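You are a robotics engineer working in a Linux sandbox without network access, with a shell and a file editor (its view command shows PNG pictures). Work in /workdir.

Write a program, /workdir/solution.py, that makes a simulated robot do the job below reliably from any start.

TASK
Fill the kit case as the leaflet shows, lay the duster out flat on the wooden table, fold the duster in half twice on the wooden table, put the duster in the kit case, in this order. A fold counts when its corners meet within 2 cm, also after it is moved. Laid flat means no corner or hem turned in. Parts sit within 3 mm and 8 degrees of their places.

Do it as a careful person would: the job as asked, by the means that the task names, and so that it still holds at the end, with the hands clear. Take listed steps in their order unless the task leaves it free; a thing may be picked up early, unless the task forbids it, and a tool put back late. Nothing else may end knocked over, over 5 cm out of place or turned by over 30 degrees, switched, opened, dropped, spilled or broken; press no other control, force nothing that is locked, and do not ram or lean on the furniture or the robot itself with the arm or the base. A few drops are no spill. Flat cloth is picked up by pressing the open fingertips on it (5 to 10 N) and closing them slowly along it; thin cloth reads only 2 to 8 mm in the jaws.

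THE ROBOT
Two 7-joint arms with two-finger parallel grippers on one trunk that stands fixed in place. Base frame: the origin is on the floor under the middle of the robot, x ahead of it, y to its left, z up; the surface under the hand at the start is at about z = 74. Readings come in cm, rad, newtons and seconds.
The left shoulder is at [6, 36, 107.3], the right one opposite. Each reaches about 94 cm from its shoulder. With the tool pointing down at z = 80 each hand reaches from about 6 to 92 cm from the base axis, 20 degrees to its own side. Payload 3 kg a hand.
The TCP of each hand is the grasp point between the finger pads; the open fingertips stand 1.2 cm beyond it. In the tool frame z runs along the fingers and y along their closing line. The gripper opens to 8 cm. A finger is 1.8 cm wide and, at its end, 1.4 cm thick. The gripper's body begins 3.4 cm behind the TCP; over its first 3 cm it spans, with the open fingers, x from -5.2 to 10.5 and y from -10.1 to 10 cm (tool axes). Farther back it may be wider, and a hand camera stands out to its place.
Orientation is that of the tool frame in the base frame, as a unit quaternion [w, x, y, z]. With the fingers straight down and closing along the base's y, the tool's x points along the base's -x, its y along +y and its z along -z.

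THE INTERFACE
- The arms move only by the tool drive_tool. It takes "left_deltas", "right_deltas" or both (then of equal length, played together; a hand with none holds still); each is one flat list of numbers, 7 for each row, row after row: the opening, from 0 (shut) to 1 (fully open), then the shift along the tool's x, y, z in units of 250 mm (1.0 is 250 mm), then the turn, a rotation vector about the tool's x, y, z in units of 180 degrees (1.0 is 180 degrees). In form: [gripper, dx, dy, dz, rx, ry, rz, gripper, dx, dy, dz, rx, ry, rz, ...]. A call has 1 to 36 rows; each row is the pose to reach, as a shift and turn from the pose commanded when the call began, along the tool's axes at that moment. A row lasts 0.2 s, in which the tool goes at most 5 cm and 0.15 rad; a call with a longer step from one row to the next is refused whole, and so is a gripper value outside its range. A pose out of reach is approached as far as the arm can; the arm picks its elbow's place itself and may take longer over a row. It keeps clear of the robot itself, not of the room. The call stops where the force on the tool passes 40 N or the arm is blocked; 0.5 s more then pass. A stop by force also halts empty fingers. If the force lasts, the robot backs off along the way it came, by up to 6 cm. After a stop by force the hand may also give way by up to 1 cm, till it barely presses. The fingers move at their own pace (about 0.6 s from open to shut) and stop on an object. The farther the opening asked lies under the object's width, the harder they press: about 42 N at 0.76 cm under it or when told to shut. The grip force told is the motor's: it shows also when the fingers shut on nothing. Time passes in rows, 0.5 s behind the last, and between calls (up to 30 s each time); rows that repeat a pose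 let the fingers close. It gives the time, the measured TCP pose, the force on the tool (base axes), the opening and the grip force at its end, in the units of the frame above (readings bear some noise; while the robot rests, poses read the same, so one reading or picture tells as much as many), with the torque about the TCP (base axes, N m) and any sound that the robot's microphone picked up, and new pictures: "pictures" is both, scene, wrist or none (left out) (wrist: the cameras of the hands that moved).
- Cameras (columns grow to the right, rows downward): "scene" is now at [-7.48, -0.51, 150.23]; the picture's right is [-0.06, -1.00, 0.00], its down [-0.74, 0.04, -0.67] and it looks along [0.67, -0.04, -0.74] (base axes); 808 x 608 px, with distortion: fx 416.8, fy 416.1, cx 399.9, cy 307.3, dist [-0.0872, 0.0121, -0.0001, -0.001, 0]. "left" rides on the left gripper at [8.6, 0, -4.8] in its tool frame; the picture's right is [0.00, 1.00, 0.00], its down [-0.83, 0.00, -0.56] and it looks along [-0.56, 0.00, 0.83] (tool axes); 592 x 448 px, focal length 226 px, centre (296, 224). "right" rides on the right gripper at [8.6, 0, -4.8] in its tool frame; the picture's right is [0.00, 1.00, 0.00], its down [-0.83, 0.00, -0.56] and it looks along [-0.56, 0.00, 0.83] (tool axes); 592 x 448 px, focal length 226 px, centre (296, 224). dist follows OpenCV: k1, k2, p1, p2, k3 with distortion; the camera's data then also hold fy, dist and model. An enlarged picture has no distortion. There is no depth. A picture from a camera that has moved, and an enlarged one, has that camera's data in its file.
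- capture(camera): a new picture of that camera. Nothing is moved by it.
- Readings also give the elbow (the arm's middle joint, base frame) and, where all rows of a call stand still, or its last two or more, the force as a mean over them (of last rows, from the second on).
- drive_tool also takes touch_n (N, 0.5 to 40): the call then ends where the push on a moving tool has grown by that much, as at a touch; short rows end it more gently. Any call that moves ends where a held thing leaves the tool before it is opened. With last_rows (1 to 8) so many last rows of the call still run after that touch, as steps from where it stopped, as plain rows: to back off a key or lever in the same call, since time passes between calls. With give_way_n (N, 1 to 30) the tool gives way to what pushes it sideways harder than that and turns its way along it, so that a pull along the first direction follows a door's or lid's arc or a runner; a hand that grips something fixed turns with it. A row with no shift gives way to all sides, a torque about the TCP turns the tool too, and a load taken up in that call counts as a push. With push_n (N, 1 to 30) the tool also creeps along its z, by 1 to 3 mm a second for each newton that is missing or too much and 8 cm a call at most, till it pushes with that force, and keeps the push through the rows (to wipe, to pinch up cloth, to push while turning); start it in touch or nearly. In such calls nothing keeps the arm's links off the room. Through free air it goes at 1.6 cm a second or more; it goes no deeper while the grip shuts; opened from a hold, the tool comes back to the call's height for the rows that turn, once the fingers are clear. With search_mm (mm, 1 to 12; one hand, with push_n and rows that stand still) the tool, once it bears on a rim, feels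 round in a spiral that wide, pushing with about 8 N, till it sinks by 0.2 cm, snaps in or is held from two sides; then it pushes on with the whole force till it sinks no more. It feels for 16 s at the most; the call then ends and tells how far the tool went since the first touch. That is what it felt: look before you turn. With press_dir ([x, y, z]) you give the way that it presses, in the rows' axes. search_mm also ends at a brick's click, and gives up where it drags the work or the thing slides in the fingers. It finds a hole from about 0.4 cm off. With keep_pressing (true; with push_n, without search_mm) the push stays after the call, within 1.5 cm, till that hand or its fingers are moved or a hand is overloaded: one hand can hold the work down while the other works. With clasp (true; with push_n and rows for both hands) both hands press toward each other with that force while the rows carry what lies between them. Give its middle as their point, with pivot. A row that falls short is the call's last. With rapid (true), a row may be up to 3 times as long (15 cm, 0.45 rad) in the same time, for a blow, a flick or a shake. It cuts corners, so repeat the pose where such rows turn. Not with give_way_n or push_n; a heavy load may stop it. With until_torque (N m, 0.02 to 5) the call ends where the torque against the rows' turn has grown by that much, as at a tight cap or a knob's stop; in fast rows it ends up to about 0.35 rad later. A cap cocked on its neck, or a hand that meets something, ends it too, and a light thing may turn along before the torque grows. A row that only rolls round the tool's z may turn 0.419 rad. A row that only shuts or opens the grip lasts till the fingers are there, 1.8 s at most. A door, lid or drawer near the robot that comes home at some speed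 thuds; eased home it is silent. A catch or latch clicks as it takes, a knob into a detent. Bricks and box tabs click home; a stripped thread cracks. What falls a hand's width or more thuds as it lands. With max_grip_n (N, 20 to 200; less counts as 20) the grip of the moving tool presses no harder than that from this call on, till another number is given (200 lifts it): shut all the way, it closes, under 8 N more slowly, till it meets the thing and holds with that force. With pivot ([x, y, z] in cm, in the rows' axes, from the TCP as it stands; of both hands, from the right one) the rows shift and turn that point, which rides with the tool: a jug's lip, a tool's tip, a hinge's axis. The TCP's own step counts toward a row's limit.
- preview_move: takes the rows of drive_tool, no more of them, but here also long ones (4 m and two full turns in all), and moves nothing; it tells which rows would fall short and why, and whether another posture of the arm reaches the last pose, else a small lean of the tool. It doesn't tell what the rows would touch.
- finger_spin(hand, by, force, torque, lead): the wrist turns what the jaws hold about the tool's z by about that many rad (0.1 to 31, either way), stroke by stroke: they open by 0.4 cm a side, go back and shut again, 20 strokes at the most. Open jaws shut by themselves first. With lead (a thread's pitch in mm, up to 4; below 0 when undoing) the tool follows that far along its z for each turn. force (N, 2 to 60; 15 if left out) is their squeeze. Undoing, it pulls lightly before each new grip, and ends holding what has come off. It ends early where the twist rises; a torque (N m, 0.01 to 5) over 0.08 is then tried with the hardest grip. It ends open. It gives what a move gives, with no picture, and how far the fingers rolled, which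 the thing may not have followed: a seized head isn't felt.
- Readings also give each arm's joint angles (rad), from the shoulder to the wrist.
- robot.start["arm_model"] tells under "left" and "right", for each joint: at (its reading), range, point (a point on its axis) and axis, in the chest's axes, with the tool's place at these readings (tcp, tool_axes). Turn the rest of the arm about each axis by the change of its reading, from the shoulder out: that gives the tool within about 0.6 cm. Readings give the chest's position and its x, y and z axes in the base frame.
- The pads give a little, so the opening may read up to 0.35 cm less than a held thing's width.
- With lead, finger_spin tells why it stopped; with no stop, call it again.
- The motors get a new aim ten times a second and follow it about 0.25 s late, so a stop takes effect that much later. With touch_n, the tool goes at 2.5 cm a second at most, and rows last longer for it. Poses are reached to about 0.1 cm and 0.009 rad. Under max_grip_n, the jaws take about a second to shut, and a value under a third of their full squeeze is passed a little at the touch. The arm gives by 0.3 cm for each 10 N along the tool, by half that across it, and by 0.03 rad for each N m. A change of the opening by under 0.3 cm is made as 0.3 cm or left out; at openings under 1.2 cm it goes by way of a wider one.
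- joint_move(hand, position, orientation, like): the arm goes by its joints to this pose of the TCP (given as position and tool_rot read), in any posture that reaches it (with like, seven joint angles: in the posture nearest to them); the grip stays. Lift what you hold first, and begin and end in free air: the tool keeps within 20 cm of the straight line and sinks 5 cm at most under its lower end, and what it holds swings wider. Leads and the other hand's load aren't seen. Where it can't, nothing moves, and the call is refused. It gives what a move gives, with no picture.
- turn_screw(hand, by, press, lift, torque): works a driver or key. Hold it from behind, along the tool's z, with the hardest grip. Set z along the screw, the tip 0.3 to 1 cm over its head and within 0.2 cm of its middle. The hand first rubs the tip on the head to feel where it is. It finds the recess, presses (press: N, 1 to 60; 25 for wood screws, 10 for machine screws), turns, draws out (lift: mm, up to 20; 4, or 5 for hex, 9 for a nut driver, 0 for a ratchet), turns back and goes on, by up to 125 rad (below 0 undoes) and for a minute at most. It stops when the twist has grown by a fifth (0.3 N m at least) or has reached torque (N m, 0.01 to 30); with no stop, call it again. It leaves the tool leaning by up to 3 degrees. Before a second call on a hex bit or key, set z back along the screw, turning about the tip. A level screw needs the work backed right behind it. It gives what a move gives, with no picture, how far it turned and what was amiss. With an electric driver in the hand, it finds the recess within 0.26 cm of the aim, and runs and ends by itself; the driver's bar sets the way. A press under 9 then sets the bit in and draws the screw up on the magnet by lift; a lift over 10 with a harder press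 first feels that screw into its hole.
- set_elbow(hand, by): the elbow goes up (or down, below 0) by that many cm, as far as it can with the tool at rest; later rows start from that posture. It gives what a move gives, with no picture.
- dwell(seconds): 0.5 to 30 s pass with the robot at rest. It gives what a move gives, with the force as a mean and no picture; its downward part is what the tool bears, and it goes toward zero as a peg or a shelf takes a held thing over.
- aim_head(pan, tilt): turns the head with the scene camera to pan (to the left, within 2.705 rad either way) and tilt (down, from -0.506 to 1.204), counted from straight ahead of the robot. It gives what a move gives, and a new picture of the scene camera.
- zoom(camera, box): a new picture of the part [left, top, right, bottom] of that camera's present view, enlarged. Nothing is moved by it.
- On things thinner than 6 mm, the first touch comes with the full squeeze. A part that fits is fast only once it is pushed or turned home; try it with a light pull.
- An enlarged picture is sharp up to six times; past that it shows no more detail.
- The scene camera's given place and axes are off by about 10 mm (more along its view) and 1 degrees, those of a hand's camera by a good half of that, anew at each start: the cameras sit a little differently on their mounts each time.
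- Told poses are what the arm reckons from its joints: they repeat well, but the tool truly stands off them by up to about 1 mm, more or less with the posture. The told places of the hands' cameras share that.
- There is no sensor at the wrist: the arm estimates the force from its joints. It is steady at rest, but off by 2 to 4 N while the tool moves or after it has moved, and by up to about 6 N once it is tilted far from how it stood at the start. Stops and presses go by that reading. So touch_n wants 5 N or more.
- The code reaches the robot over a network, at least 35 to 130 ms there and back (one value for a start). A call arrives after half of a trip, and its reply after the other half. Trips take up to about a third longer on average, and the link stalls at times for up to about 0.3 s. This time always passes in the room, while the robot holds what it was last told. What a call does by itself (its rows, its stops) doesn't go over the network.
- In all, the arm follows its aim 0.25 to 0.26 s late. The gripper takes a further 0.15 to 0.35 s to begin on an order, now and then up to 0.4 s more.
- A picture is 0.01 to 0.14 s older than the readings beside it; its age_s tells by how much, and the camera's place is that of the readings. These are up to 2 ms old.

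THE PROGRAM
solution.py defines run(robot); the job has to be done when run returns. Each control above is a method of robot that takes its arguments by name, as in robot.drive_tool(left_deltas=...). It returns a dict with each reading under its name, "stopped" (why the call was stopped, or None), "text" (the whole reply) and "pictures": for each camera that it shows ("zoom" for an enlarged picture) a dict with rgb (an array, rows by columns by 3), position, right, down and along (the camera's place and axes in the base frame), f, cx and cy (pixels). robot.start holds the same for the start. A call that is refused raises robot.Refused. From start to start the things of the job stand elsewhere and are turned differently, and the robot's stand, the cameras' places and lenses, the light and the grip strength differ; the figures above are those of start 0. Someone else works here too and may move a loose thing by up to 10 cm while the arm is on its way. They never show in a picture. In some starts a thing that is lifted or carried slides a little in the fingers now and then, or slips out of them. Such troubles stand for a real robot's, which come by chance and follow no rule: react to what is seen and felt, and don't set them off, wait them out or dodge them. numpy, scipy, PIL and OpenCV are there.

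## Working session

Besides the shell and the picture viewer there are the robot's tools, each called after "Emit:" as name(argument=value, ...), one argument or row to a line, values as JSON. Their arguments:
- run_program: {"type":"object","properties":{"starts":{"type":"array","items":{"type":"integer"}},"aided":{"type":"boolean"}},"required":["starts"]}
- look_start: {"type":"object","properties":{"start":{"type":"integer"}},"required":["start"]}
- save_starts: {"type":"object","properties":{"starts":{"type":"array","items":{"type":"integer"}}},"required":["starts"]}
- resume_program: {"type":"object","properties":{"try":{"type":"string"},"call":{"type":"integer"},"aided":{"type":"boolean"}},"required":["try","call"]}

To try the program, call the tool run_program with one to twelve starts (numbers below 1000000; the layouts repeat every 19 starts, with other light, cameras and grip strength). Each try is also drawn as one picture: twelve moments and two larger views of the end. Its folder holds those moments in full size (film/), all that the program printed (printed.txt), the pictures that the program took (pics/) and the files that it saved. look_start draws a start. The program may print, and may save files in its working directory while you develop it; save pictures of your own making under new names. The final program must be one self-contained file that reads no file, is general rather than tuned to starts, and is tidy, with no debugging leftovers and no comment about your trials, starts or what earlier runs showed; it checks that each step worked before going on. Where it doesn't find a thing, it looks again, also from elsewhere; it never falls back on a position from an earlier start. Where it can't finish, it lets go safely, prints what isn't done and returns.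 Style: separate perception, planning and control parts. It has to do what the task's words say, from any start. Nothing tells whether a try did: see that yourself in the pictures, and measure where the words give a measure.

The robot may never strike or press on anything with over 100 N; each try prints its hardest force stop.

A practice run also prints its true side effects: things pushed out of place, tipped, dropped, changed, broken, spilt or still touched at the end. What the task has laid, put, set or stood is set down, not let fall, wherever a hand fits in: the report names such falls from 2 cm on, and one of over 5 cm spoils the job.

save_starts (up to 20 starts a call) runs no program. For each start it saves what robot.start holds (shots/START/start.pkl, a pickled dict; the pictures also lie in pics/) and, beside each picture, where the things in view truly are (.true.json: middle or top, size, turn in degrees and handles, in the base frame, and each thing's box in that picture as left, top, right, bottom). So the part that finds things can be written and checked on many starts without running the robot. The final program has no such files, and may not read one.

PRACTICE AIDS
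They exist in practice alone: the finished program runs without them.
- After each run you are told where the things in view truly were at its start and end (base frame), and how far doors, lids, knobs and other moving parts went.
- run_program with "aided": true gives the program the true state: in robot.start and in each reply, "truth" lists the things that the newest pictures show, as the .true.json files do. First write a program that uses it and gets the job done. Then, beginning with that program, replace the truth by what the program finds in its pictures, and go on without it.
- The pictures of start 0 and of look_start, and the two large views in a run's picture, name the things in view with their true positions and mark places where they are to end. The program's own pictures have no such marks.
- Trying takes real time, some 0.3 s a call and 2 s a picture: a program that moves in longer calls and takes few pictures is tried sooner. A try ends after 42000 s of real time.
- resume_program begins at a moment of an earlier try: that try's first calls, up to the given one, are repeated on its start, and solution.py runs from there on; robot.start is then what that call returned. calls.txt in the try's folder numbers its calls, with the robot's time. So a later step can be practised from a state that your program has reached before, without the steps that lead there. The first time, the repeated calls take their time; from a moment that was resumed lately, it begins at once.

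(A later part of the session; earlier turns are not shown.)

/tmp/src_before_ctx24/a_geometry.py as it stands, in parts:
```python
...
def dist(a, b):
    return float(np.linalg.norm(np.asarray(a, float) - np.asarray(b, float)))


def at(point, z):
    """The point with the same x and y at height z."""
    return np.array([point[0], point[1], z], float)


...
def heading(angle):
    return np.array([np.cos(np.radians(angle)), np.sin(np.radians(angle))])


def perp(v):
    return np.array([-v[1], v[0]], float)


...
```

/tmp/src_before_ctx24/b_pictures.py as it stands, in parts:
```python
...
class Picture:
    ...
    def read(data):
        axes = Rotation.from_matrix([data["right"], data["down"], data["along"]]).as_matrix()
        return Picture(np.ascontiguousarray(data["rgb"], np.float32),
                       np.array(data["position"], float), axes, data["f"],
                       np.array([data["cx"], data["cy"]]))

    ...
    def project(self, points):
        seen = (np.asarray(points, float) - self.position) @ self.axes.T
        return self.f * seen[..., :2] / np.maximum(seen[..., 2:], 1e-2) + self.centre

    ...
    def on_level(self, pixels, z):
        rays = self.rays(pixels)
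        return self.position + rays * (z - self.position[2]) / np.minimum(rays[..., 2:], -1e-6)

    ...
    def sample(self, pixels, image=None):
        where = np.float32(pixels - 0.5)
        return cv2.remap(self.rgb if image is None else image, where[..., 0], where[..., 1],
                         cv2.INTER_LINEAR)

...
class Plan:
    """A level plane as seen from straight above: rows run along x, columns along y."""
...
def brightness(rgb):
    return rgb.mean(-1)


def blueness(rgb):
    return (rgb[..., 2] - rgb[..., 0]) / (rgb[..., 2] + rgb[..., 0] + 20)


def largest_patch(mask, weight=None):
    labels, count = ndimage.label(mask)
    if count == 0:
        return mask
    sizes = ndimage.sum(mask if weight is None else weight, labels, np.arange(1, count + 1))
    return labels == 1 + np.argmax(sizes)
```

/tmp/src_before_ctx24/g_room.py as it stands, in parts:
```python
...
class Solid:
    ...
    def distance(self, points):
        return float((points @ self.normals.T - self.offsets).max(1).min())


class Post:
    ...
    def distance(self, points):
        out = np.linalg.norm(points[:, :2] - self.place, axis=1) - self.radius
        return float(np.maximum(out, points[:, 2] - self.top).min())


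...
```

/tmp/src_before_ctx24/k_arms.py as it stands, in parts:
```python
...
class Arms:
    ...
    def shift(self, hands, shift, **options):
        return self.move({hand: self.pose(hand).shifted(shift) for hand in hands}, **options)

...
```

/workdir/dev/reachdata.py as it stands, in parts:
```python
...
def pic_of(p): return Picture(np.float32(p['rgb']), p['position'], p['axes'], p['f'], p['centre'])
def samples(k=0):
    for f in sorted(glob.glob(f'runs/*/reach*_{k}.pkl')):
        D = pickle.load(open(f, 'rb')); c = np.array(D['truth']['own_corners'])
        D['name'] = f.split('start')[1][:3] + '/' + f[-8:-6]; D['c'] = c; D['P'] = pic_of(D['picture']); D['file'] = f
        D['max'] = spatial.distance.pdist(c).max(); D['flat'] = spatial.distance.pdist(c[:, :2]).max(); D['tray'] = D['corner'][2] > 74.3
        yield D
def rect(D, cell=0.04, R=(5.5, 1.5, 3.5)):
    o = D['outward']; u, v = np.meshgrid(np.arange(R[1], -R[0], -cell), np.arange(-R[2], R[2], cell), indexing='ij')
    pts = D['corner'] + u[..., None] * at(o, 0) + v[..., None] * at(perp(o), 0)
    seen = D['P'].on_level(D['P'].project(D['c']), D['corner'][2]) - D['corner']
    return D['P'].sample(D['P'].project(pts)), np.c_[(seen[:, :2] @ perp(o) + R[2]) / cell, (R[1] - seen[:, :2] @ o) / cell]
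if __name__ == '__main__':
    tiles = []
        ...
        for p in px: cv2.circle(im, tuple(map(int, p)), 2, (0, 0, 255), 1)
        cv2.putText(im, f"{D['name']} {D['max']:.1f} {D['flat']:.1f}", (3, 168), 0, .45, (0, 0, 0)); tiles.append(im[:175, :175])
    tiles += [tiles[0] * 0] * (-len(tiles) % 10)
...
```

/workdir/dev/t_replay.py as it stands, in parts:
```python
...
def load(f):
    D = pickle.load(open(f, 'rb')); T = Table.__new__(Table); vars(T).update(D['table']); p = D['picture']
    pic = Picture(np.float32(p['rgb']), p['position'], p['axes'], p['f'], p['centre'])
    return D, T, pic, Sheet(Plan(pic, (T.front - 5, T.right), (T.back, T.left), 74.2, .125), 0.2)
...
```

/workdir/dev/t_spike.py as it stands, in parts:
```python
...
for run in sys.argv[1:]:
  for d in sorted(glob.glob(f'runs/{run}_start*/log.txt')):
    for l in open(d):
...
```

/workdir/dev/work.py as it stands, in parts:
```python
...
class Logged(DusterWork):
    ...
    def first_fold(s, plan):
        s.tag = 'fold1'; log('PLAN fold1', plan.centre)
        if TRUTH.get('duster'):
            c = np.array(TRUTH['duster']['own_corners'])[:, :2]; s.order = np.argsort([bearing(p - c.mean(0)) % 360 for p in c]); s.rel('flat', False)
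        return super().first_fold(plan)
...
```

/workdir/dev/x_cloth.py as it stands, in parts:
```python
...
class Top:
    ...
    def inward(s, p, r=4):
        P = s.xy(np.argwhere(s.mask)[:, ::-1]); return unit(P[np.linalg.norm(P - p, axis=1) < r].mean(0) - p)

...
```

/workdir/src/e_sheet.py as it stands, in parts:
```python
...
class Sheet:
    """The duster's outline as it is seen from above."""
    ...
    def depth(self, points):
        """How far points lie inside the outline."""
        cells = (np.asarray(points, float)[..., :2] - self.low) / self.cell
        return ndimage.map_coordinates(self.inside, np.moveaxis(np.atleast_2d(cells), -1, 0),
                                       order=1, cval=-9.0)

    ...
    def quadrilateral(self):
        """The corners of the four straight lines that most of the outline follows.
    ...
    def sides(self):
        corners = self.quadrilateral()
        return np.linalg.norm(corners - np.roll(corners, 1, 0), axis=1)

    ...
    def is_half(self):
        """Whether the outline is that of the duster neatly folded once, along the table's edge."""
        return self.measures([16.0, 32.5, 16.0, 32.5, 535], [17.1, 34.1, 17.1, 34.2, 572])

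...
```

View /workdir/v/a.png

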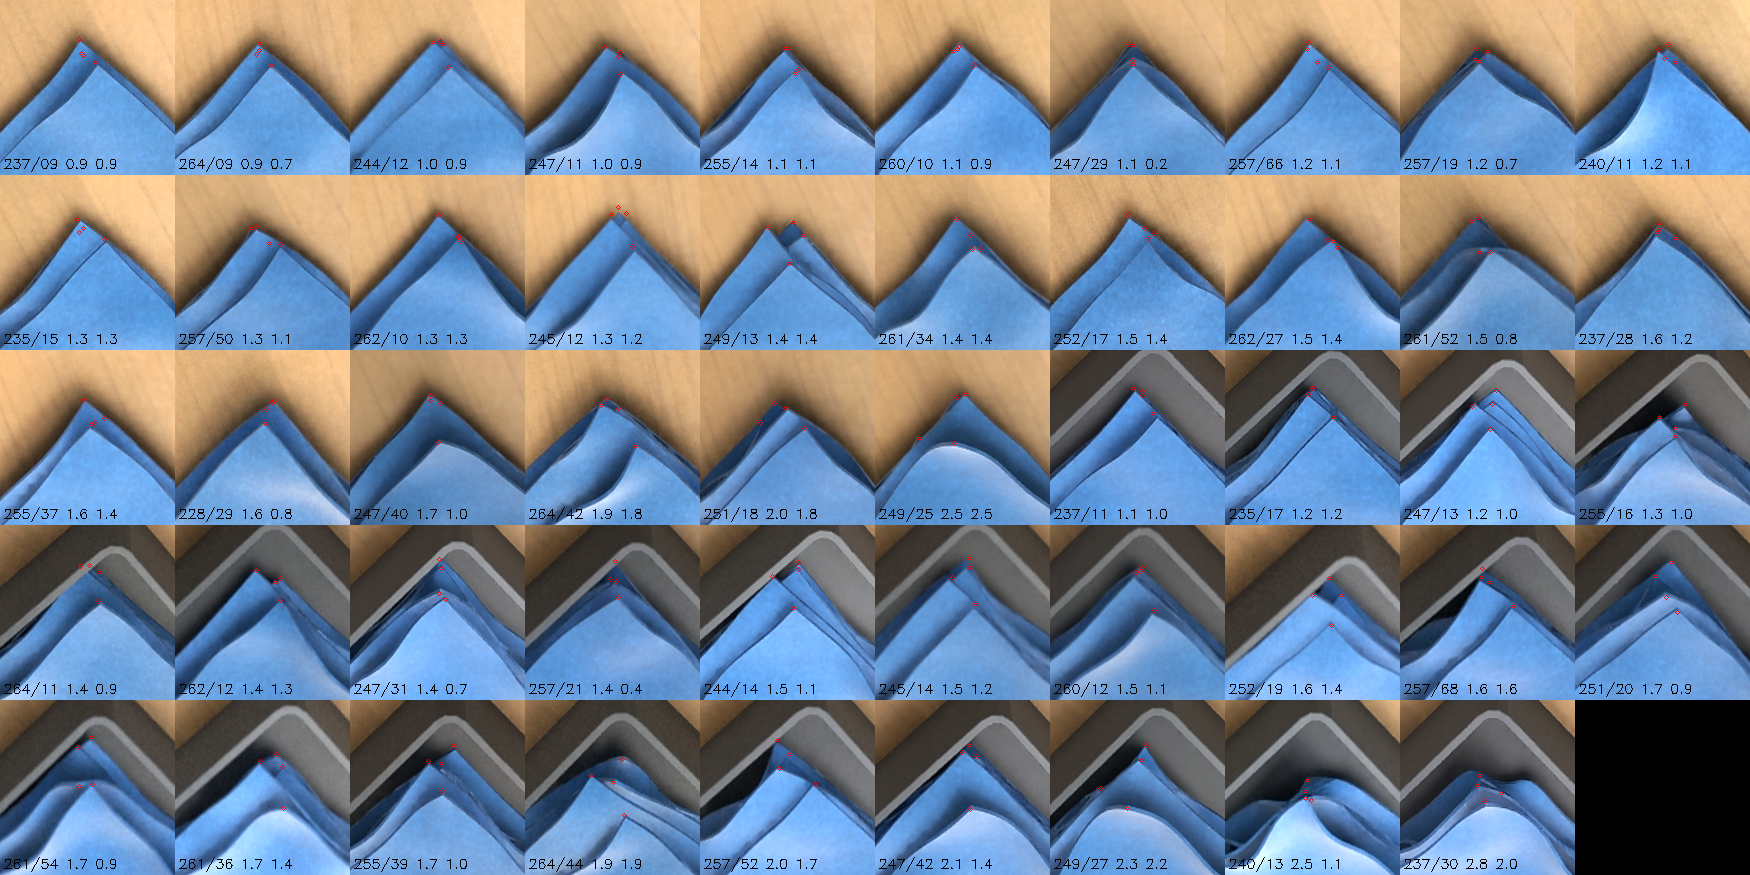

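```bash
cd /workdir; cat > dev/t_layers.py <<'E'
exec(open('dev/reachdata.py').read().split("if __name__")[0])
def top_tip(picture, corner, outward):
    cell = 0.06
    u, v = np.meshgrid(np.arange(-6.5, 2, cell), np.arange(-4.5, 4.5, cell), indexing='ij')
    rgb = picture.sample(picture.project(corner + u[..., None] * at(outward, 0) + v[..., None] * at(perp(outward), 0)))
    cloth = largest_patch(ndimage.binary_opening(cv2.GaussianBlur(blueness(rgb), (0, 0), 1) > TH, iterations=2))
    cloth = ndimage.binary_fill_holes(cloth)
    shade = np.log(brightness(rgb) + 10)
    slopes = [ndimage.gaussian_filter(shade, 1.0, order=o) for o in ((1, 0), (0, 1))]
    edges = []
    for side in (-1, 1):
        best = np.zeros(u.shape)
        for angle in range(24, 80, 5):
            way = heading(180 - side * angle); inward = perp(way) * side
            step = np.float32(slopes[0] * inward[0] + slopes[1] * inward[1])
            step = np.clip(step - cv2.GaussianBlur(step, (0, 0), 4), -0.03, 0.03)
            line = np.mean([ndimage.shift(step, -way * d / cell, order=1) for d in np.arange(0.12, 1.5, 0.12)], 0)
            best = np.maximum(best, line)
        edges.append(best)
    score = np.minimum(*edges) * ndimage.binary_dilation(cloth, iterations=2) * (np.abs(v) < 2.2) * (u > -4.2)
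    return u, v, cloth, score
TH = 0.17
tiles = []
for D in sorted(samples(), key=lambda D: (D['tray'], D['max'])):
    u, v, cloth, score = top_tip(D['P'], D['corner'], D['outward'])
    seen = (D['P'].on_level(D['P'].project(D['c']), D['corner'][2]) - D['corner'])[:, :2] @ np.c_[D['outward'], perp(D['outward'])]
    k = np.where(cloth, u - 0.0 * np.abs(v), -9).argmax(); outer = np.array([u.flat[k], v.flat[k]])
    res = []
    for T in (0.004, 0.006, 0.008):
        k = np.where(score > T, u, 9).argmin(); inner = np.array([u.flat[k], v.flat[k]]); res.append(round(dist(inner, outer), 1))
    print(D['name'], 'T' if D['tray'] else ' ', f"{D['max']:.1f} {D['flat']:.1f} app {spatial.distance.pdist(seen).max():.1f}", 'outer', outer.round(1), res, 'blue', np.percentile(blueness(rect(D)[0][90:, 70:105]), [1, 50]).round(2))
    im = np.uint8(np.clip(score / 0.015, 0, 1) * 255)[::-1]; im = cv2.cvtColor(np.maximum(im, np.uint8(cloth[::-1] * 30)), cv2.COLOR_GRAY2BGR)
    for p in seen: cv2.circle(im, (int((p[1] + 4.5) / .06), int((2 - p[0]) / .06)), 2, (0, 0, 255), 1)
    cv2.putText(im, f"{D['name']} {D['max']:.1f}", (3, 138), 0, .45, (0, 255, 0)); tiles.append(im)
tiles += [tiles[0] * 0] * (-len(tiles) % 10)
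cv2.imwrite('v/a.png', np.vstack([np.hstack(tiles[k:k + 10]) for k in range(0, len(tiles), 10)]))
E
python3 dev/t_layers.py
```

```text
237/09   0.9 0.9 app 1.1 outer [-0.2 -0.3] [4.0, 2.8, 2.7] blue [0.29 0.31]
264/09   0.9 0.7 app 1.0 outer [-0.3 -0.2] [3.8, 3.7, 2.9] blue [0.31 0.36]
244/12   1.0 0.9 app 1.2 outer [-0.2 -0. ] [4.4, 3.4, 1.3] blue [0.33 0.37]
247/11   1.0 0.9 app 1.3 outer [-0.4 -0.2] [4.2, 3.6, 2.9] blue [0.22 0.3 ]
255/14   1.1 1.1 app 1.1 outer [-0.6 -0.2] [4.1, 3.0, 3.0] blue [0.29 0.33]
260/10   1.1 0.9 app 1.0 outer [-0.3 -0.2] [4.0, 3.1, 3.0] blue [0.29 0.34]
247/29   1.1 0.2 app 0.8 outer [-0.4 -0.3] [3.8, 3.8, 3.6] blue [0.29 0.33]
257/66   1.2 1.1 app 1.3 outer [-0.3 -0.1] [4.3, 4.1, 4.0] blue [0.29 0.34]
257/19   1.2 0.7 app 0.6 outer [-0.6 -0.5] [3.6, 4.0, 1.7] blue [0.29 0.33]
240/11   1.2 1.1 app 0.9 outer [-0.6 -0. ] [4.0, 3.9, 3.8] blue [0.28 0.37]
235/15   1.3 1.3 app 1.4 outer [-0.4 -0.3] [4.1, 3.5, 3.4] blue [0.31 0.37]
257/50   1.3 1.1 app 1.3 outer [-0.7 -0.4] [3.8, 2.6, 2.2] blue [0.29 0.33]
262/10   1.3 1.3 app 1.4 outer [-0.2 -0. ] [4.5, 4.4, 4.3] blue [0.3  0.35]
245/12   1.3 1.2 app 1.6 outer [-0.1  0.2] [4.4, 4.3, 4.3] blue [0.27 0.32]
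249/13   1.4 1.4 app 1.7 outer [-0.5  0.1] [4.1, 3.5, 3.1] blue [0.3  0.36]
261/34   1.4 1.4 app 1.5 outer [-0.3 -0.3] [4.3, 3.4, 3.2] blue [0.29 0.33]
252/17   1.5 1.4 app 1.3 outer [-0.3 -0.3] [4.3, 4.3, 4.3] blue [0.3  0.36]
262/27   1.5 1.4 app 1.6 outer [-0.3 -0.2] [3.9, 4.2, 4.0] blue [0.32 0.38]
261/52   1.5 0.8 app 1.5 outer [-0.3 -0.5] [4.1, 4.1, 4.1] blue [0.22 0.31]
237/28   1.6 1.2 app 0.9 outer [-0.6 -0.2] [3.5, 3.1, 2.4] blue [0.3  0.35]
255/37   1.6 1.4 app 1.1 outer [-0.6 -0.1] [4.0, 3.8, 3.4] blue [0.31 0.34]
228/29   1.6 0.8 app 1.0 outer [-0.7  0.4] [3.9, 3.9, 3.3] blue [0.17 0.28]
247/40   1.7 1.0 app 1.9 outer [-0.4 -0.4] [4.1, 4.1, 2.1] blue [0.2  0.31]
264/42   1.9 1.8 app 2.2 outer [-0.5 -0.3] [4.1, 4.0, 3.9] blue [0.12 0.34]
251/18   2.0 1.8 app 1.8 outer [-0.7 -0.5] [3.8, 3.2, 3.1] blue [0.3  0.33]
249/25   2.5 2.5 app 2.5 outer [-0.3  0.1] [3.9, 4.0, 3.0] blue [0.12 0.35]
237/11 T 1.1 1.0 app 1.3 outer [-0.1 -0.2] [4.5, 4.0, 2.5] blue [0.29 0.32]
235/17 T 1.2 1.2 app 1.4 outer [-0. -0.] [4.3, 3.8, 3.7] blue [0.32 0.35]
247/13 T 1.2 1.0 app 1.6 outer [-0.1  0.2] [4.7, 4.6, 4.2] blue [0.29 0.34]
255/16 T 1.3 1.0 app 1.3 outer [-0.7  0.6] [4.3, 4.0, 4.0] blue [0.19 0.28]
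264/11 T 1.4 0.9 app 1.6 outer [-0.3  0.1] [4.5, 3.8, 3.6] blue [0.24 0.31]
262/12 T 1.4 1.3 app 1.6 outer [-0.3 -0.4] [4.3, 3.9, 2.9] blue [0.25 0.34]
247/31 T 1.4 0.7 app 1.6 outer [0.1 0.1] [4.8, 4.2, 3.9] blue [0.28 0.32]
257/21 T 1.4 0.4 app 1.4 outer [-0.1  0.1] [4.0, 3.0, 3.1] blue [0.24 0.32]
244/14 T 1.5 1.1 app 1.9 outer [-0.   0.4] [4.4, 3.8, 3.2] blue [0.29 0.34]
245/14 T 1.5 1.2 app 1.9 outer [0.1 0.1] [4.8, 4.6, 3.2] blue [0.28 0.32]
260/12 T 1.5 1.1 app 1.8 outer [-0.3 -0.2] [4.0, 3.3, 2.9] blue [0.14 0.31]
252/19 T 1.6 1.4 app 1.9 outer [-0.7  0.6] [4.1, 3.6, 2.4] blue [0.22 0.33]
257/68 T 1.6 1.6 app 1.9 outer [-0.4 -0.2] [4.1, 3.5, 3.5] blue [0.23 0.33]
251/20 T 1.7 0.9 app 2.0 outer [0.1 0.2] [4.3, 3.9, 2.4] blue [0.26 0.32]
261/54 T 1.7 0.9 app 2.0 outer [-0. -0.] [4.5, 4.4, 4.4] blue [0.24 0.32]
261/36 T 1.7 1.4 app 2.2 outer [-0.7  0.2] [3.7, 2.9, 3.3] blue [0.17 0.32]
255/39 T 1.7 1.0 app 1.9 outer [-0.4  0.7] [4.4, 4.3, 4.2] blue [0.26 0.3 ]
264/44 T 1.9 1.9 app 2.3 outer [-0.7  0.1] [4.1, 3.9, 3.2] blue [0.13 0.28]
257/52 T 2.0 1.7 app 2.3 outer [-0.2 -0.5] [4.3, 4.2, 3.2] blue [0.24 0.31]
247/42 T 2.1 1.4 app 2.6 outer [-0.2  0.3] [4.0, 4.1, 3.8] blue [0.17 0.31]
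249/27 T 2.3 2.2 app 2.6 outer [-0.4  0.2] [4.1, 3.5, 3.4] blue [0.13 0.33]
240/13 T 2.5 1.1 app 0.8 outer [-1.5  0.1] [3.4, 3.3, 3.3] blue [0.15 0.27]
237/30 T 2.8 2.0 app 1.1 outer [-1.3 -0.8] [3.9, 1.8, 1.7] blue [0.17 0.24]
```

View /workdir/v/a.png

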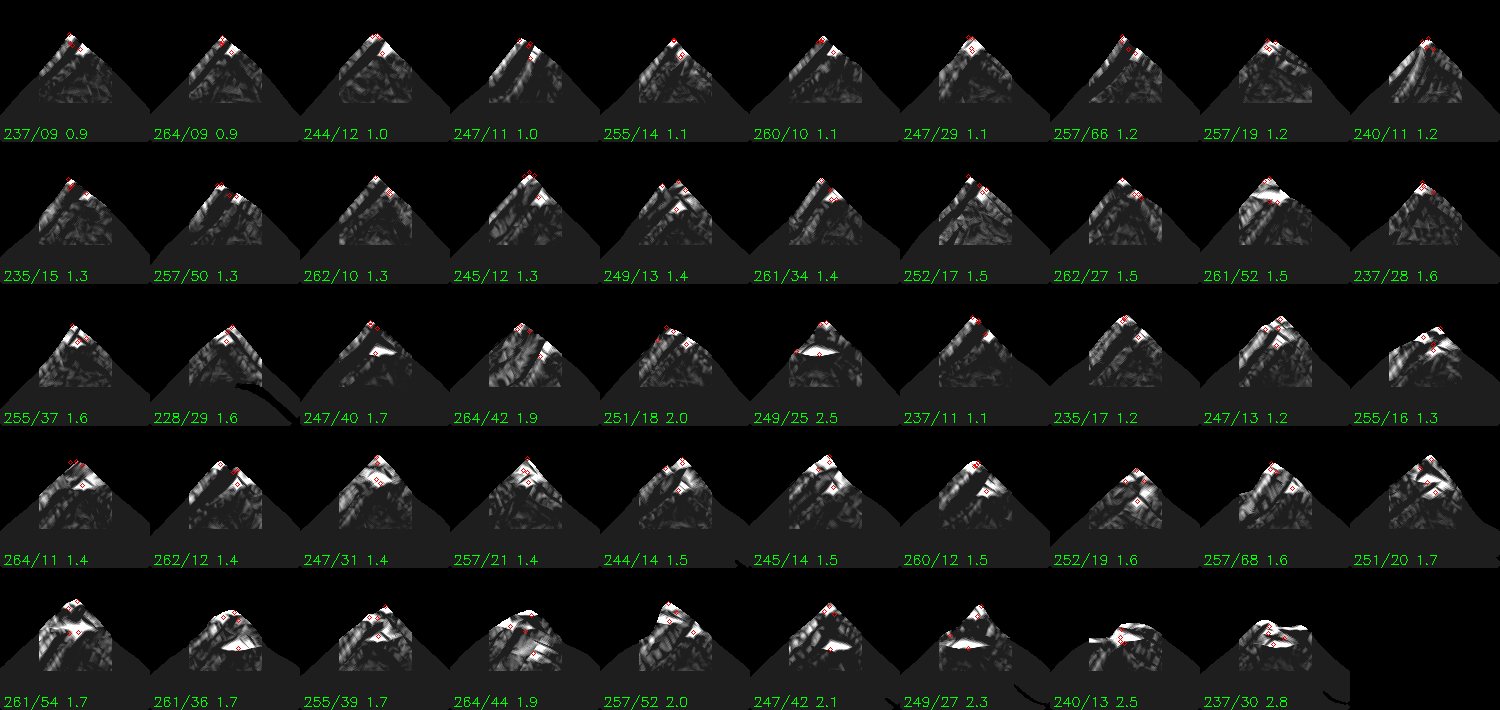

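```bash
cd /workdir; cat > dev/t_layers2.py <<'E'
exec(open('dev/t_layers.py').read().split("TH = 0.17")[0])
TH = 0.17
for D in sorted(samples(), key=lambda D: (D['tray'], D['max'])):
    u, v, cloth, score = top_tip(D['P'], D['corner'], D['outward'])
    seen = (D['P'].on_level(D['P'].project(D['c']), D['corner'][2]) - D['corner'])[:, :2] @ np.c_[D['outward'], perp(D['outward'])]
    k = np.where(cloth, u - 0.0 * np.abs(v), -9).argmax(); outer = np.array([u.flat[k], v.flat[k]])
    res = []
    sm = cv2.GaussianBlur(score, (0, 0), 1.5)
    peaks = (sm == ndimage.maximum_filter(sm, 9)) & (sm > 0.009)
    ps = sorted(zip(u[peaks], v[peaks], sm[peaks]))
    print(D['name'], 'T' if D['tray'] else ' ', f"{D['max']:.1f} {D['flat']:.1f} app {spatial.distance.pdist(seen).max():.1f}", f'outer {outer[0]:.1f}', 'top', seen[seen[:, 0].argmin()].round(1), ' '.join(f'({a:.1f},{b:.1f} d{dist((a, b), outer):.1f} s{1000 * s:.0f})' for a, b, s in ps[:3]))
E
python3 dev/t_layers2.py
```

```text
237/09   0.9 0.9 app 1.1 outer -0.2 top [-1.   0.3] (-1.3,-1.0 d1.3 s10) (-1.0,0.4 d1.1 s24) (-0.2,-0.3 d0.0 s21)
264/09   0.9 0.7 app 1.0 outer -0.3 top [-1.1  0.4] (-1.1,0.4 d0.9 s25) (-0.3,-0.2 d0.0 s21)
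244/12   1.0 0.9 app 1.2 outer -0.2 top [-1.2  0.4] (-1.2,0.5 d1.1 s25) (-0.3,-0.2 d0.2 s19)
247/11   1.0 0.9 app 1.3 outer -0.4 top [-1.5  0.3] (-2.3,-1.7 d2.4 s10) (-1.8,-1.3 d1.7 s12) (-1.4,0.4 d1.2 s25)
255/14   1.1 1.1 app 1.1 outer -0.6 top [-1.4  0.3] (-2.7,-1.9 d2.8 s9) (-1.7,-1.1 d1.5 s9) (-1.2,0.5 d0.9 s21)
260/10   1.1 0.9 app 1.0 outer -0.3 top [-1.1  0.5] (-1.1,0.5 d1.1 s26) (-0.3,-0.1 d0.1 s22)
247/29   1.1 0.2 app 0.8 outer -0.4 top [-1.1 -0.2] (-1.1,-0.2 d0.7 s25) (-0.7,-0.1 d0.4 s22)
257/66   1.2 1.1 app 1.3 outer -0.3 top [-1.2  0.6] (-1.8,-1.1 d1.8 s10) (-1.2,0.7 d1.2 s22) (-0.4,-0.1 d0.1 s20)
257/19   1.2 0.7 app 0.6 outer -0.6 top [-0.9 -0.3] (-1.0,-0.4 d0.5 s26) (-0.7,-0.0 d0.5 s20)
240/11   1.2 1.1 app 0.9 outer -0.6 top [-1.   0.5] (-2.7,-0.8 d2.2 s10) (-2.2,-1.6 d2.2 s11) (-1.8,-1.2 d1.7 s12)
235/15   1.3 1.3 app 1.4 outer -0.4 top [-1.1  0.7] (-2.1,-1.5 d2.1 s9) (-1.2,0.7 d1.3 s23) (-0.4,-0.3 d0.0 s21)
257/50   1.3 1.1 app 1.3 outer -0.7 top [-1.3  0.7] (-1.9,-1.3 d1.4 s12) (-1.3,0.7 d1.3 s24) (-0.7,-0.3 d0.1 s23)
262/10   1.3 1.3 app 1.4 outer -0.2 top [-1.1  0.9] (-1.0,0.8 d1.1 s24) (-0.2,0.1 d0.1 s22)
245/12   1.3 1.2 app 1.6 outer -0.1 top [-1.3  0.8] (-2.4,-1.9 d3.1 s9) (-1.5,0.8 d1.5 s26) (-0.4,-0.1 d0.3 s18)
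249/13   1.4 1.4 app 1.7 outer -0.5 top [-2.1  0.1] (-2.0,0.1 d1.5 s24) (-1.5,0.9 d1.3 s11) (-1.0,0.6 d0.7 s16)
261/34   1.4 1.4 app 1.5 outer -0.3 top [-1.5  0.7] (-1.3,0.4 d1.2 s27) (-0.3,-0.2 d0.1 s19)
252/17   1.5 1.4 app 1.3 outer -0.3 top [-1.   0.4] (-1.2,0.4 d1.2 s24) (-0.3,-0.3 d0.1 s21)
262/27   1.5 1.4 app 1.6 outer -0.3 top [-1.4  1. ] (-1.1,0.7 d1.2 s24) (-0.3,-0.2 d0.1 s23)
261/52   1.5 0.8 app 1.5 outer -0.3 top [-1.6  0.1] (-2.2,-1.6 d2.2 s9) (-1.5,0.2 d1.3 s26) (-0.3,-0.5 d0.0 s19)
237/28   1.6 1.2 app 0.9 outer -0.6 top [-1.   0.5] (-0.9,-0.3 d0.3 s25)
255/37   1.6 1.4 app 1.1 outer -0.6 top [-1.5  0.1] (-1.6,0.1 d1.0 s26) (-1.3,-0.5 d0.8 s15) (-1.0,0.4 d0.6 s13)
228/29   1.6 0.8 app 1.0 outer -0.7 top [-1.4  0.1] (-1.4,0.1 d0.8 s27) (-1.2,0.8 d0.7 s10) (-0.7,0.4 d0.1 s18)
247/40   1.7 1.0 app 1.9 outer -0.4 top [-2.2  0. ] (-2.1,0.1 d1.8 s28) (-1.4,-1.1 d1.3 s9) (-0.4,-0.3 d0.1 s20)
264/42   1.9 1.8 app 2.2 outer -0.5 top [-2.4  0.9] (-2.3,1.0 d2.2 s25) (-1.8,1.3 d2.0 s18) (-0.7,-0.4 d0.2 s23)
251/18   2.0 1.8 app 1.8 outer -0.7 top [-1.6  0.7] (-1.6,0.7 d1.5 s25) (-0.9,-0.1 d0.5 s23)
249/25   2.5 2.5 app 2.5 outer -0.3 top [-2.2 -0.3] (-2.1,-0.8 d2.0 s26) (-2.1,-0.3 d1.8 s25) (-0.4,0.1 d0.1 s22)
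237/11 T 1.1 1.0 app 1.3 outer -0.1 top [-1.1  0.6] (-1.2,0.8 d1.4 s25) (-0.1,-0.1 d0.1 s24)
235/17 T 1.2 1.2 app 1.4 outer -0.0 top [-1.2  0.8] (-1.2,0.8 d1.5 s24) (-0.3,-0.2 d0.3 s24)
247/13 T 1.2 1.0 app 1.6 outer -0.1 top [-1.7  0.1] (-2.3,-1.7 d3.0 s11) (-1.6,0.1 d1.6 s24) (-1.5,-1.1 d2.0 s11)
255/16 T 1.3 1.0 app 1.3 outer -0.7 top [-2.   0.5] (-3.2,-1.9 d3.5 s10) (-2.7,-1.6 d2.9 s11) (-2.1,-1.8 d2.7 s10)
264/11 T 1.4 0.9 app 1.6 outer -0.3 top [-1.5  0.5] (-2.4,-1.9 d2.9 s11) (-1.6,0.5 d1.4 s27) (-1.2,0.9 d1.2 s16)
262/12 T 1.4 1.3 app 1.6 outer -0.3 top [-1.5  0.7] (-2.4,-2.0 d2.7 s11) (-1.9,-1.7 d2.1 s9) (-1.5,0.7 d1.6 s25)
247/31 T 1.4 0.7 app 1.6 outer 0.1 top [-1.5  0.3] (-2.6,-2.0 d3.4 s10) (-1.5,0.2 d1.6 s23) (-1.0,0.2 d1.1 s25)
257/21 T 1.4 0.4 app 1.4 outer -0.1 top [-1.4  0.2] (-1.4,0.2 d1.3 s26) (-0.7,0.1 d0.6 s20)
244/14 T 1.5 1.1 app 1.9 outer -0.0 top [-1.8  0.2] (-1.8,0.2 d1.8 s23) (-1.1,0.8 d1.1 s13) (-0.6,-0.5 d1.1 s20)
245/14 T 1.5 1.2 app 1.9 outer 0.1 top [-1.7  0.5] (-1.8,0.4 d2.0 s27) (-1.8,-1.6 d2.5 s9) (-1.0,0.8 d1.3 s17)
260/12 T 1.5 1.1 app 1.8 outer -0.3 top [-1.9  0.7] (-2.0,0.6 d1.9 s27) (-1.7,-1.1 d1.7 s10) (-1.6,1.0 d1.7 s15)
252/19 T 1.6 1.4 app 1.9 outer -0.7 top [-2.5  0.7] (-2.5,0.7 d1.9 s23) (-2.1,1.1 d1.5 s17) (-1.2,0.1 d0.7 s21)
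257/68 T 1.6 1.6 app 1.9 outer -0.4 top [-1.7  1. ] (-2.9,-1.6 d2.9 s9) (-1.8,-1.0 d1.6 s11) (-1.7,1.1 d1.8 s23)
251/20 T 1.7 0.9 app 2.0 outer 0.1 top [-2.   0.6] (-1.9,0.5 d2.1 s23) (-1.5,1.0 d1.8 s16) (-1.2,0.1 d1.3 s28)
261/54 T 1.7 0.9 app 2.0 outer -0.0 top [-1.9 -0.3] (-2.8,-1.9 d3.4 s12) (-2.2,-1.4 d2.6 s9) (-1.9,-1.9 d2.7 s10)
261/36 T 1.7 1.4 app 2.2 outer -0.7 top [-2.9  0.8] (-2.7,0.8 d2.1 s27) (-1.7,-0.7 d1.3 s13) (-1.2,0.8 d0.9 s10)
255/39 T 1.7 1.0 app 1.9 outer -0.4 top [-2.1  0.2] (-2.2,0.2 d1.9 s26) (-1.9,-1.0 d2.3 s10) (-1.8,0.7 d1.3 s15)
264/44 T 1.9 1.9 app 2.3 outer -0.7 top [-3.1  0.5] (-3.3,0.5 d2.6 s24) (-3.0,-0.2 d2.4 s11) (-2.8,0.9 d2.3 s19)
257/52 T 2.0 1.7 app 2.3 outer -0.2 top [-1.9  1.1] (-2.4,-1.4 d2.4 s13) (-1.9,1.1 d2.3 s25) (-1.2,-0.4 d1.0 s25)
247/42 T 2.1 1.4 app 2.6 outer -0.2 top [-2.9  0.3] (-2.7,0.4 d2.5 s29) (-2.5,-1.8 d3.1 s11) (-1.7,-1.0 d2.0 s13)
249/27 T 2.3 2.2 app 2.6 outer -0.4 top [-2.8 -0.4] (-2.7,-1.0 d2.6 s24) (-2.7,-0.2 d2.3 s23) (-1.8,0.9 d1.6 s9)
240/13 T 2.5 1.1 app 0.8 outer -1.5 top [-2.5 -0. ] (-2.4,-2.0 d2.3 s16) (-2.4,-0.4 d1.0 s24) (-1.5,0.9 d0.8 s12)
237/30 T 2.8 2.0 app 1.1 outer -1.3 top [-2.6 -0.1] (-2.6,-0.0 d1.6 s26) (-2.1,0.6 d1.7 s10) (-1.9,-0.4 d0.7 s20)
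```

```bash
cd /workdir; cat > dev/t_half.py <<'E'
exec(open('dev/reachdata.py').read().split("if __name__")[0])
import re
rows = []
for d in sorted(glob.glob('runs/08[0125]_*') + glob.glob('runs/077_*')):
    first = False
    for l in open(d + '/log.txt'):
        if l.startswith('PLAN fold1'): first = True
        m = re.match(r'LOOK (\d+) fold2', l)
        if m and first:
            first = False; D = pickle.load(open(f'{d}/look{int(m[1]):02d}.pkl', 'rb')); c = np.array(D['truth']['own_corners']); P = pic_of(D['picture'])
            mid = c.mean(0)[:2]; s = Sheet(Plan(P, mid - 30, mid + 30, 74.2, 0.125), 0.2); c = c[np.argsort(c[:, 1])]
            rows.append(dict(name=d[-3:] + '/' + m[1], P=P, s=s, c=c, err=[dist(*c[:2]), dist(*c[2:])], ok=s.is_half(), d=d))
if __name__ == '__main__':
    tiles = []
    for r in sorted(rows, key=lambda r: -max(r['err'])):
        print(r['name'], np.round(r['err'], 1), r['ok'], r['s'].sides().round(1), round(r['s'].area), 'blunt', (-r['s'].depth(r['s'].quadrilateral())).round(1), (r['c'][1] - r['c'][0]).round(1), (r['c'][3] - r['c'][2]).round(1)) if max(r['err']) > 1.15 or not r['ok'] else 0
        if r['ok'] and max(r['err']) > 1.15:
            k = int(np.argmax(r['err'])); m = r['s'].quadrilateral()[3 - k]
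            P = Plan(r['P'], m - [2, 6 if k else 2], m + [6, 2 if k else 6], 74.2, 0.04); im = np.uint8(np.clip(P.rgb[..., ::-1] * 1.3, 0, 255))[::-1, ::-1].copy()
            for p in r['c']: cv2.circle(im, (int(im.shape[1] - 1 - (p[1] - P.low[1]) / P.cell), int(im.shape[0] - 1 - (p[0] - P.low[0]) / P.cell)), 3, (0, 0, 255), 1)
            cv2.putText(im, f"{r['name']} {max(r['err']):.1f}", (3, 15), 0, .5, (0, 0, 0)); tiles.append(im[:200, :200])
    print(len(rows), sum(r['ok'] for r in rows))
    tiles += [tiles[0] * 0] * (-len(tiles) % 8)
    cv2.imwrite('v/a.png', np.vstack([np.hstack(tiles[k:k + 8]) for k in range(0, len(tiles), 8)]))
E
python3 dev/t_half.py
```

```text
213/12 [0.7 5.5] False [16.6 32.9 15.7 34. ] 545 blunt [0.1 0.9 0.5 0.3] [0.  0.7 0.2] [-3.1  4.6  0. ]
259/8 [4.  3.2] False [17.4 32.6 16.1 35.6] 567 blunt [0.  0.3 1.5 2.1] [-3.3  2.3 -0.3] [2.3 2.2 0.6]
260/19 [3.9 1.1] False [16.4 32.5 16.7 33.7] 553 blunt [ 1.4 -0.   0.2  0.6] [-3.8  0.7 -0.3] [-0.2  1.1  0. ]
197/19 [1.2 3.5] False [16.1 33.  17.8 34.2] 573 blunt [-0.3 -0.   1.1  0.3] [-0.5  1.1  0.2] [3.2 1.3 0. ]
264/19 [1.9 3.4] False [15.7 32.4 16.6 34.5] 542 blunt [-0.2  0.4  1.3  0.6] [0.2 1.9 0.2] [2.9 0.7 1.7]
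252/49 [1.2 2.9] False [16.6 33.  15.6 33.4] 540 blunt [-0.   0.5  0.2  0.5] [0.3 0.1 1.2] [-2.9  0.1  0.3]
261/20 [2.5 0.3] True [16.2 32.9 16.4 33.7] 550 blunt [-0.  -0.   0.3  0.2] [0.5 1.5 2. ] [-0.1  0.2  0.2]
249/23 [0.8 2.5] True [16.6 33.2 16.4 33.5] 555 blunt [-0.2  0.   0.2  0.3] [-0.1  0.5  0.6] [-2.5  0.1 -0.4]
251/54 [1.8 2.5] False [16.5 33.2 16.3 34.7] 558 blunt [-0.2  1.   1.8  0.4] [-0.2  1.7 -0.6] [ 0.8  1.9 -1.4]
259/62 [1.3 2.4] True [16.4 33.2 16.5 33.9] 558 blunt [-0.1 -0.1  0.2  0.1] [0.4 1.1 0.6] [-1.6  1.8  0.3]
257/36 [1.3 2. ] False [16.5 32.9 16.6 34.5] 561 blunt [-0.1  0.1  1.   0.2] [0.1 1.3 0.3] [ 1.7  1.  -0.5]
195/15 [1.9 1.8] False [16.6 33.4 16.2 34.8] 562 blunt [-0.1  0.5  1.3  0.3] [0.7 1.7 0.4] [1.5 1.  0. ]
214/16 [0.5 1.8] True [16.6 32.9 16.4 33.3] 552 blunt [-0.1 -0.   0.8  0.3] [0.3 0.3 0.2] [1.8 0.3 0.3]
252/26 [1.8 1. ] False [16.8 33.3 15.2 34.1] 544 blunt [0.  0.3 0.5 0.4] [0.2 1.2 1.3] [-0.9  0.5  0. ]
226/19 [1.7 0.4] False [15.8 33.2 16.9 33.7] 549 blunt [1.  0.2 0.3 0.4] [1.7 0.2 0. ] [-0.3  0.1 -0.2]
203/15 [1.7 0.5] True [16.4 33.2 16.5 33.4] 555 blunt [-0.2 -0.   0.3  0.3] [0.6 0.9 1.3] [-0.3  0.3 -0.2]
257/17 [0.8 1.7] True [16.4 33.3 16.4 33.4] 553 blunt [-0.1 -0.1  0.3  0.2] [-0.2  0.8  0.1] [-0.5  0.5 -1.5]
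217/29 [1.5 1.6] False [16.8 33.  15.8 34. ] 549 blunt [-0.   0.9  0.5  0.5] [0.5 0.8 1.2] [-1.4  0.7  0. ]
228/7 [0.5 1.5] True [16.5 33.2 16.5 33.3] 554 blunt [ 0.1 -0.1  0.3  0.1] [-0.3  0.3  0.3] [-0.4  0.5 -1.4]
211/18 [1.5 0.8] True [16.6 33.3 16.6 33.5] 559 blunt [-0.1 -0.1  0.1  0.3] [0.3 0.3 1.4] [-0.2  0.2  0.8]
207/8 [1.  1.5] False [16.6 33.6 15.7 33.7] 547 blunt [0.  1.4 0.4 0.2] [-0.1  0.9  0.5] [-1.4  0.4  0. ]
255/35 [1.4 0.7] True [16.4 33.2 16.4 33.6] 556 blunt [-0.1 -0.1 -0.   0.2] [0.2 0.6 1.3] [-0.2  0.2  0.6]
255/12 [0.2 1.4] True [16.4 33.3 16.4 33.5] 555 blunt [ 0.  -0.1  0.1  0.2] [ 0.1  0.  -0.2] [-0.5  0.8 -1. ]
262/48 [0.5 1.4] True [16.7 33.6 16.4 33.8] 564 blunt [ 0.1 -0.1  0.2  0.2] [ 0.2  0.4 -0.2] [-0.2  1.  -0.9]
193/21 [0.2 1.3] True [16.6 33.3 16.6 33.6] 561 blunt [ 0.1 -0.1  0.3  0.4] [ 0.1  0.2 -0.1] [-0.3  1.  -0.7]
261/32 [1.1 1.2] True [16.3 32.9 16.4 33.3] 548 blunt [-0.1 -0.1  0.3  0.3] [-0.3  0.2 -1. ] [-0.1  1.  -0.7]
251/16 [0.3 1.2] True [16.7 33.4 16.4 33.4] 559 blunt [0.  0.2 0.2 0.3] [ 0.   0.2 -0.2] [-1.2  0.2 -0.1]
242/35 [1.2 0.2] True [16.4 33.2 16.5 33.5] 554 blunt [0.  0.  0.3 0.6] [0.2 0.4 1.1] [0.  0.  0.2]
64 51
```

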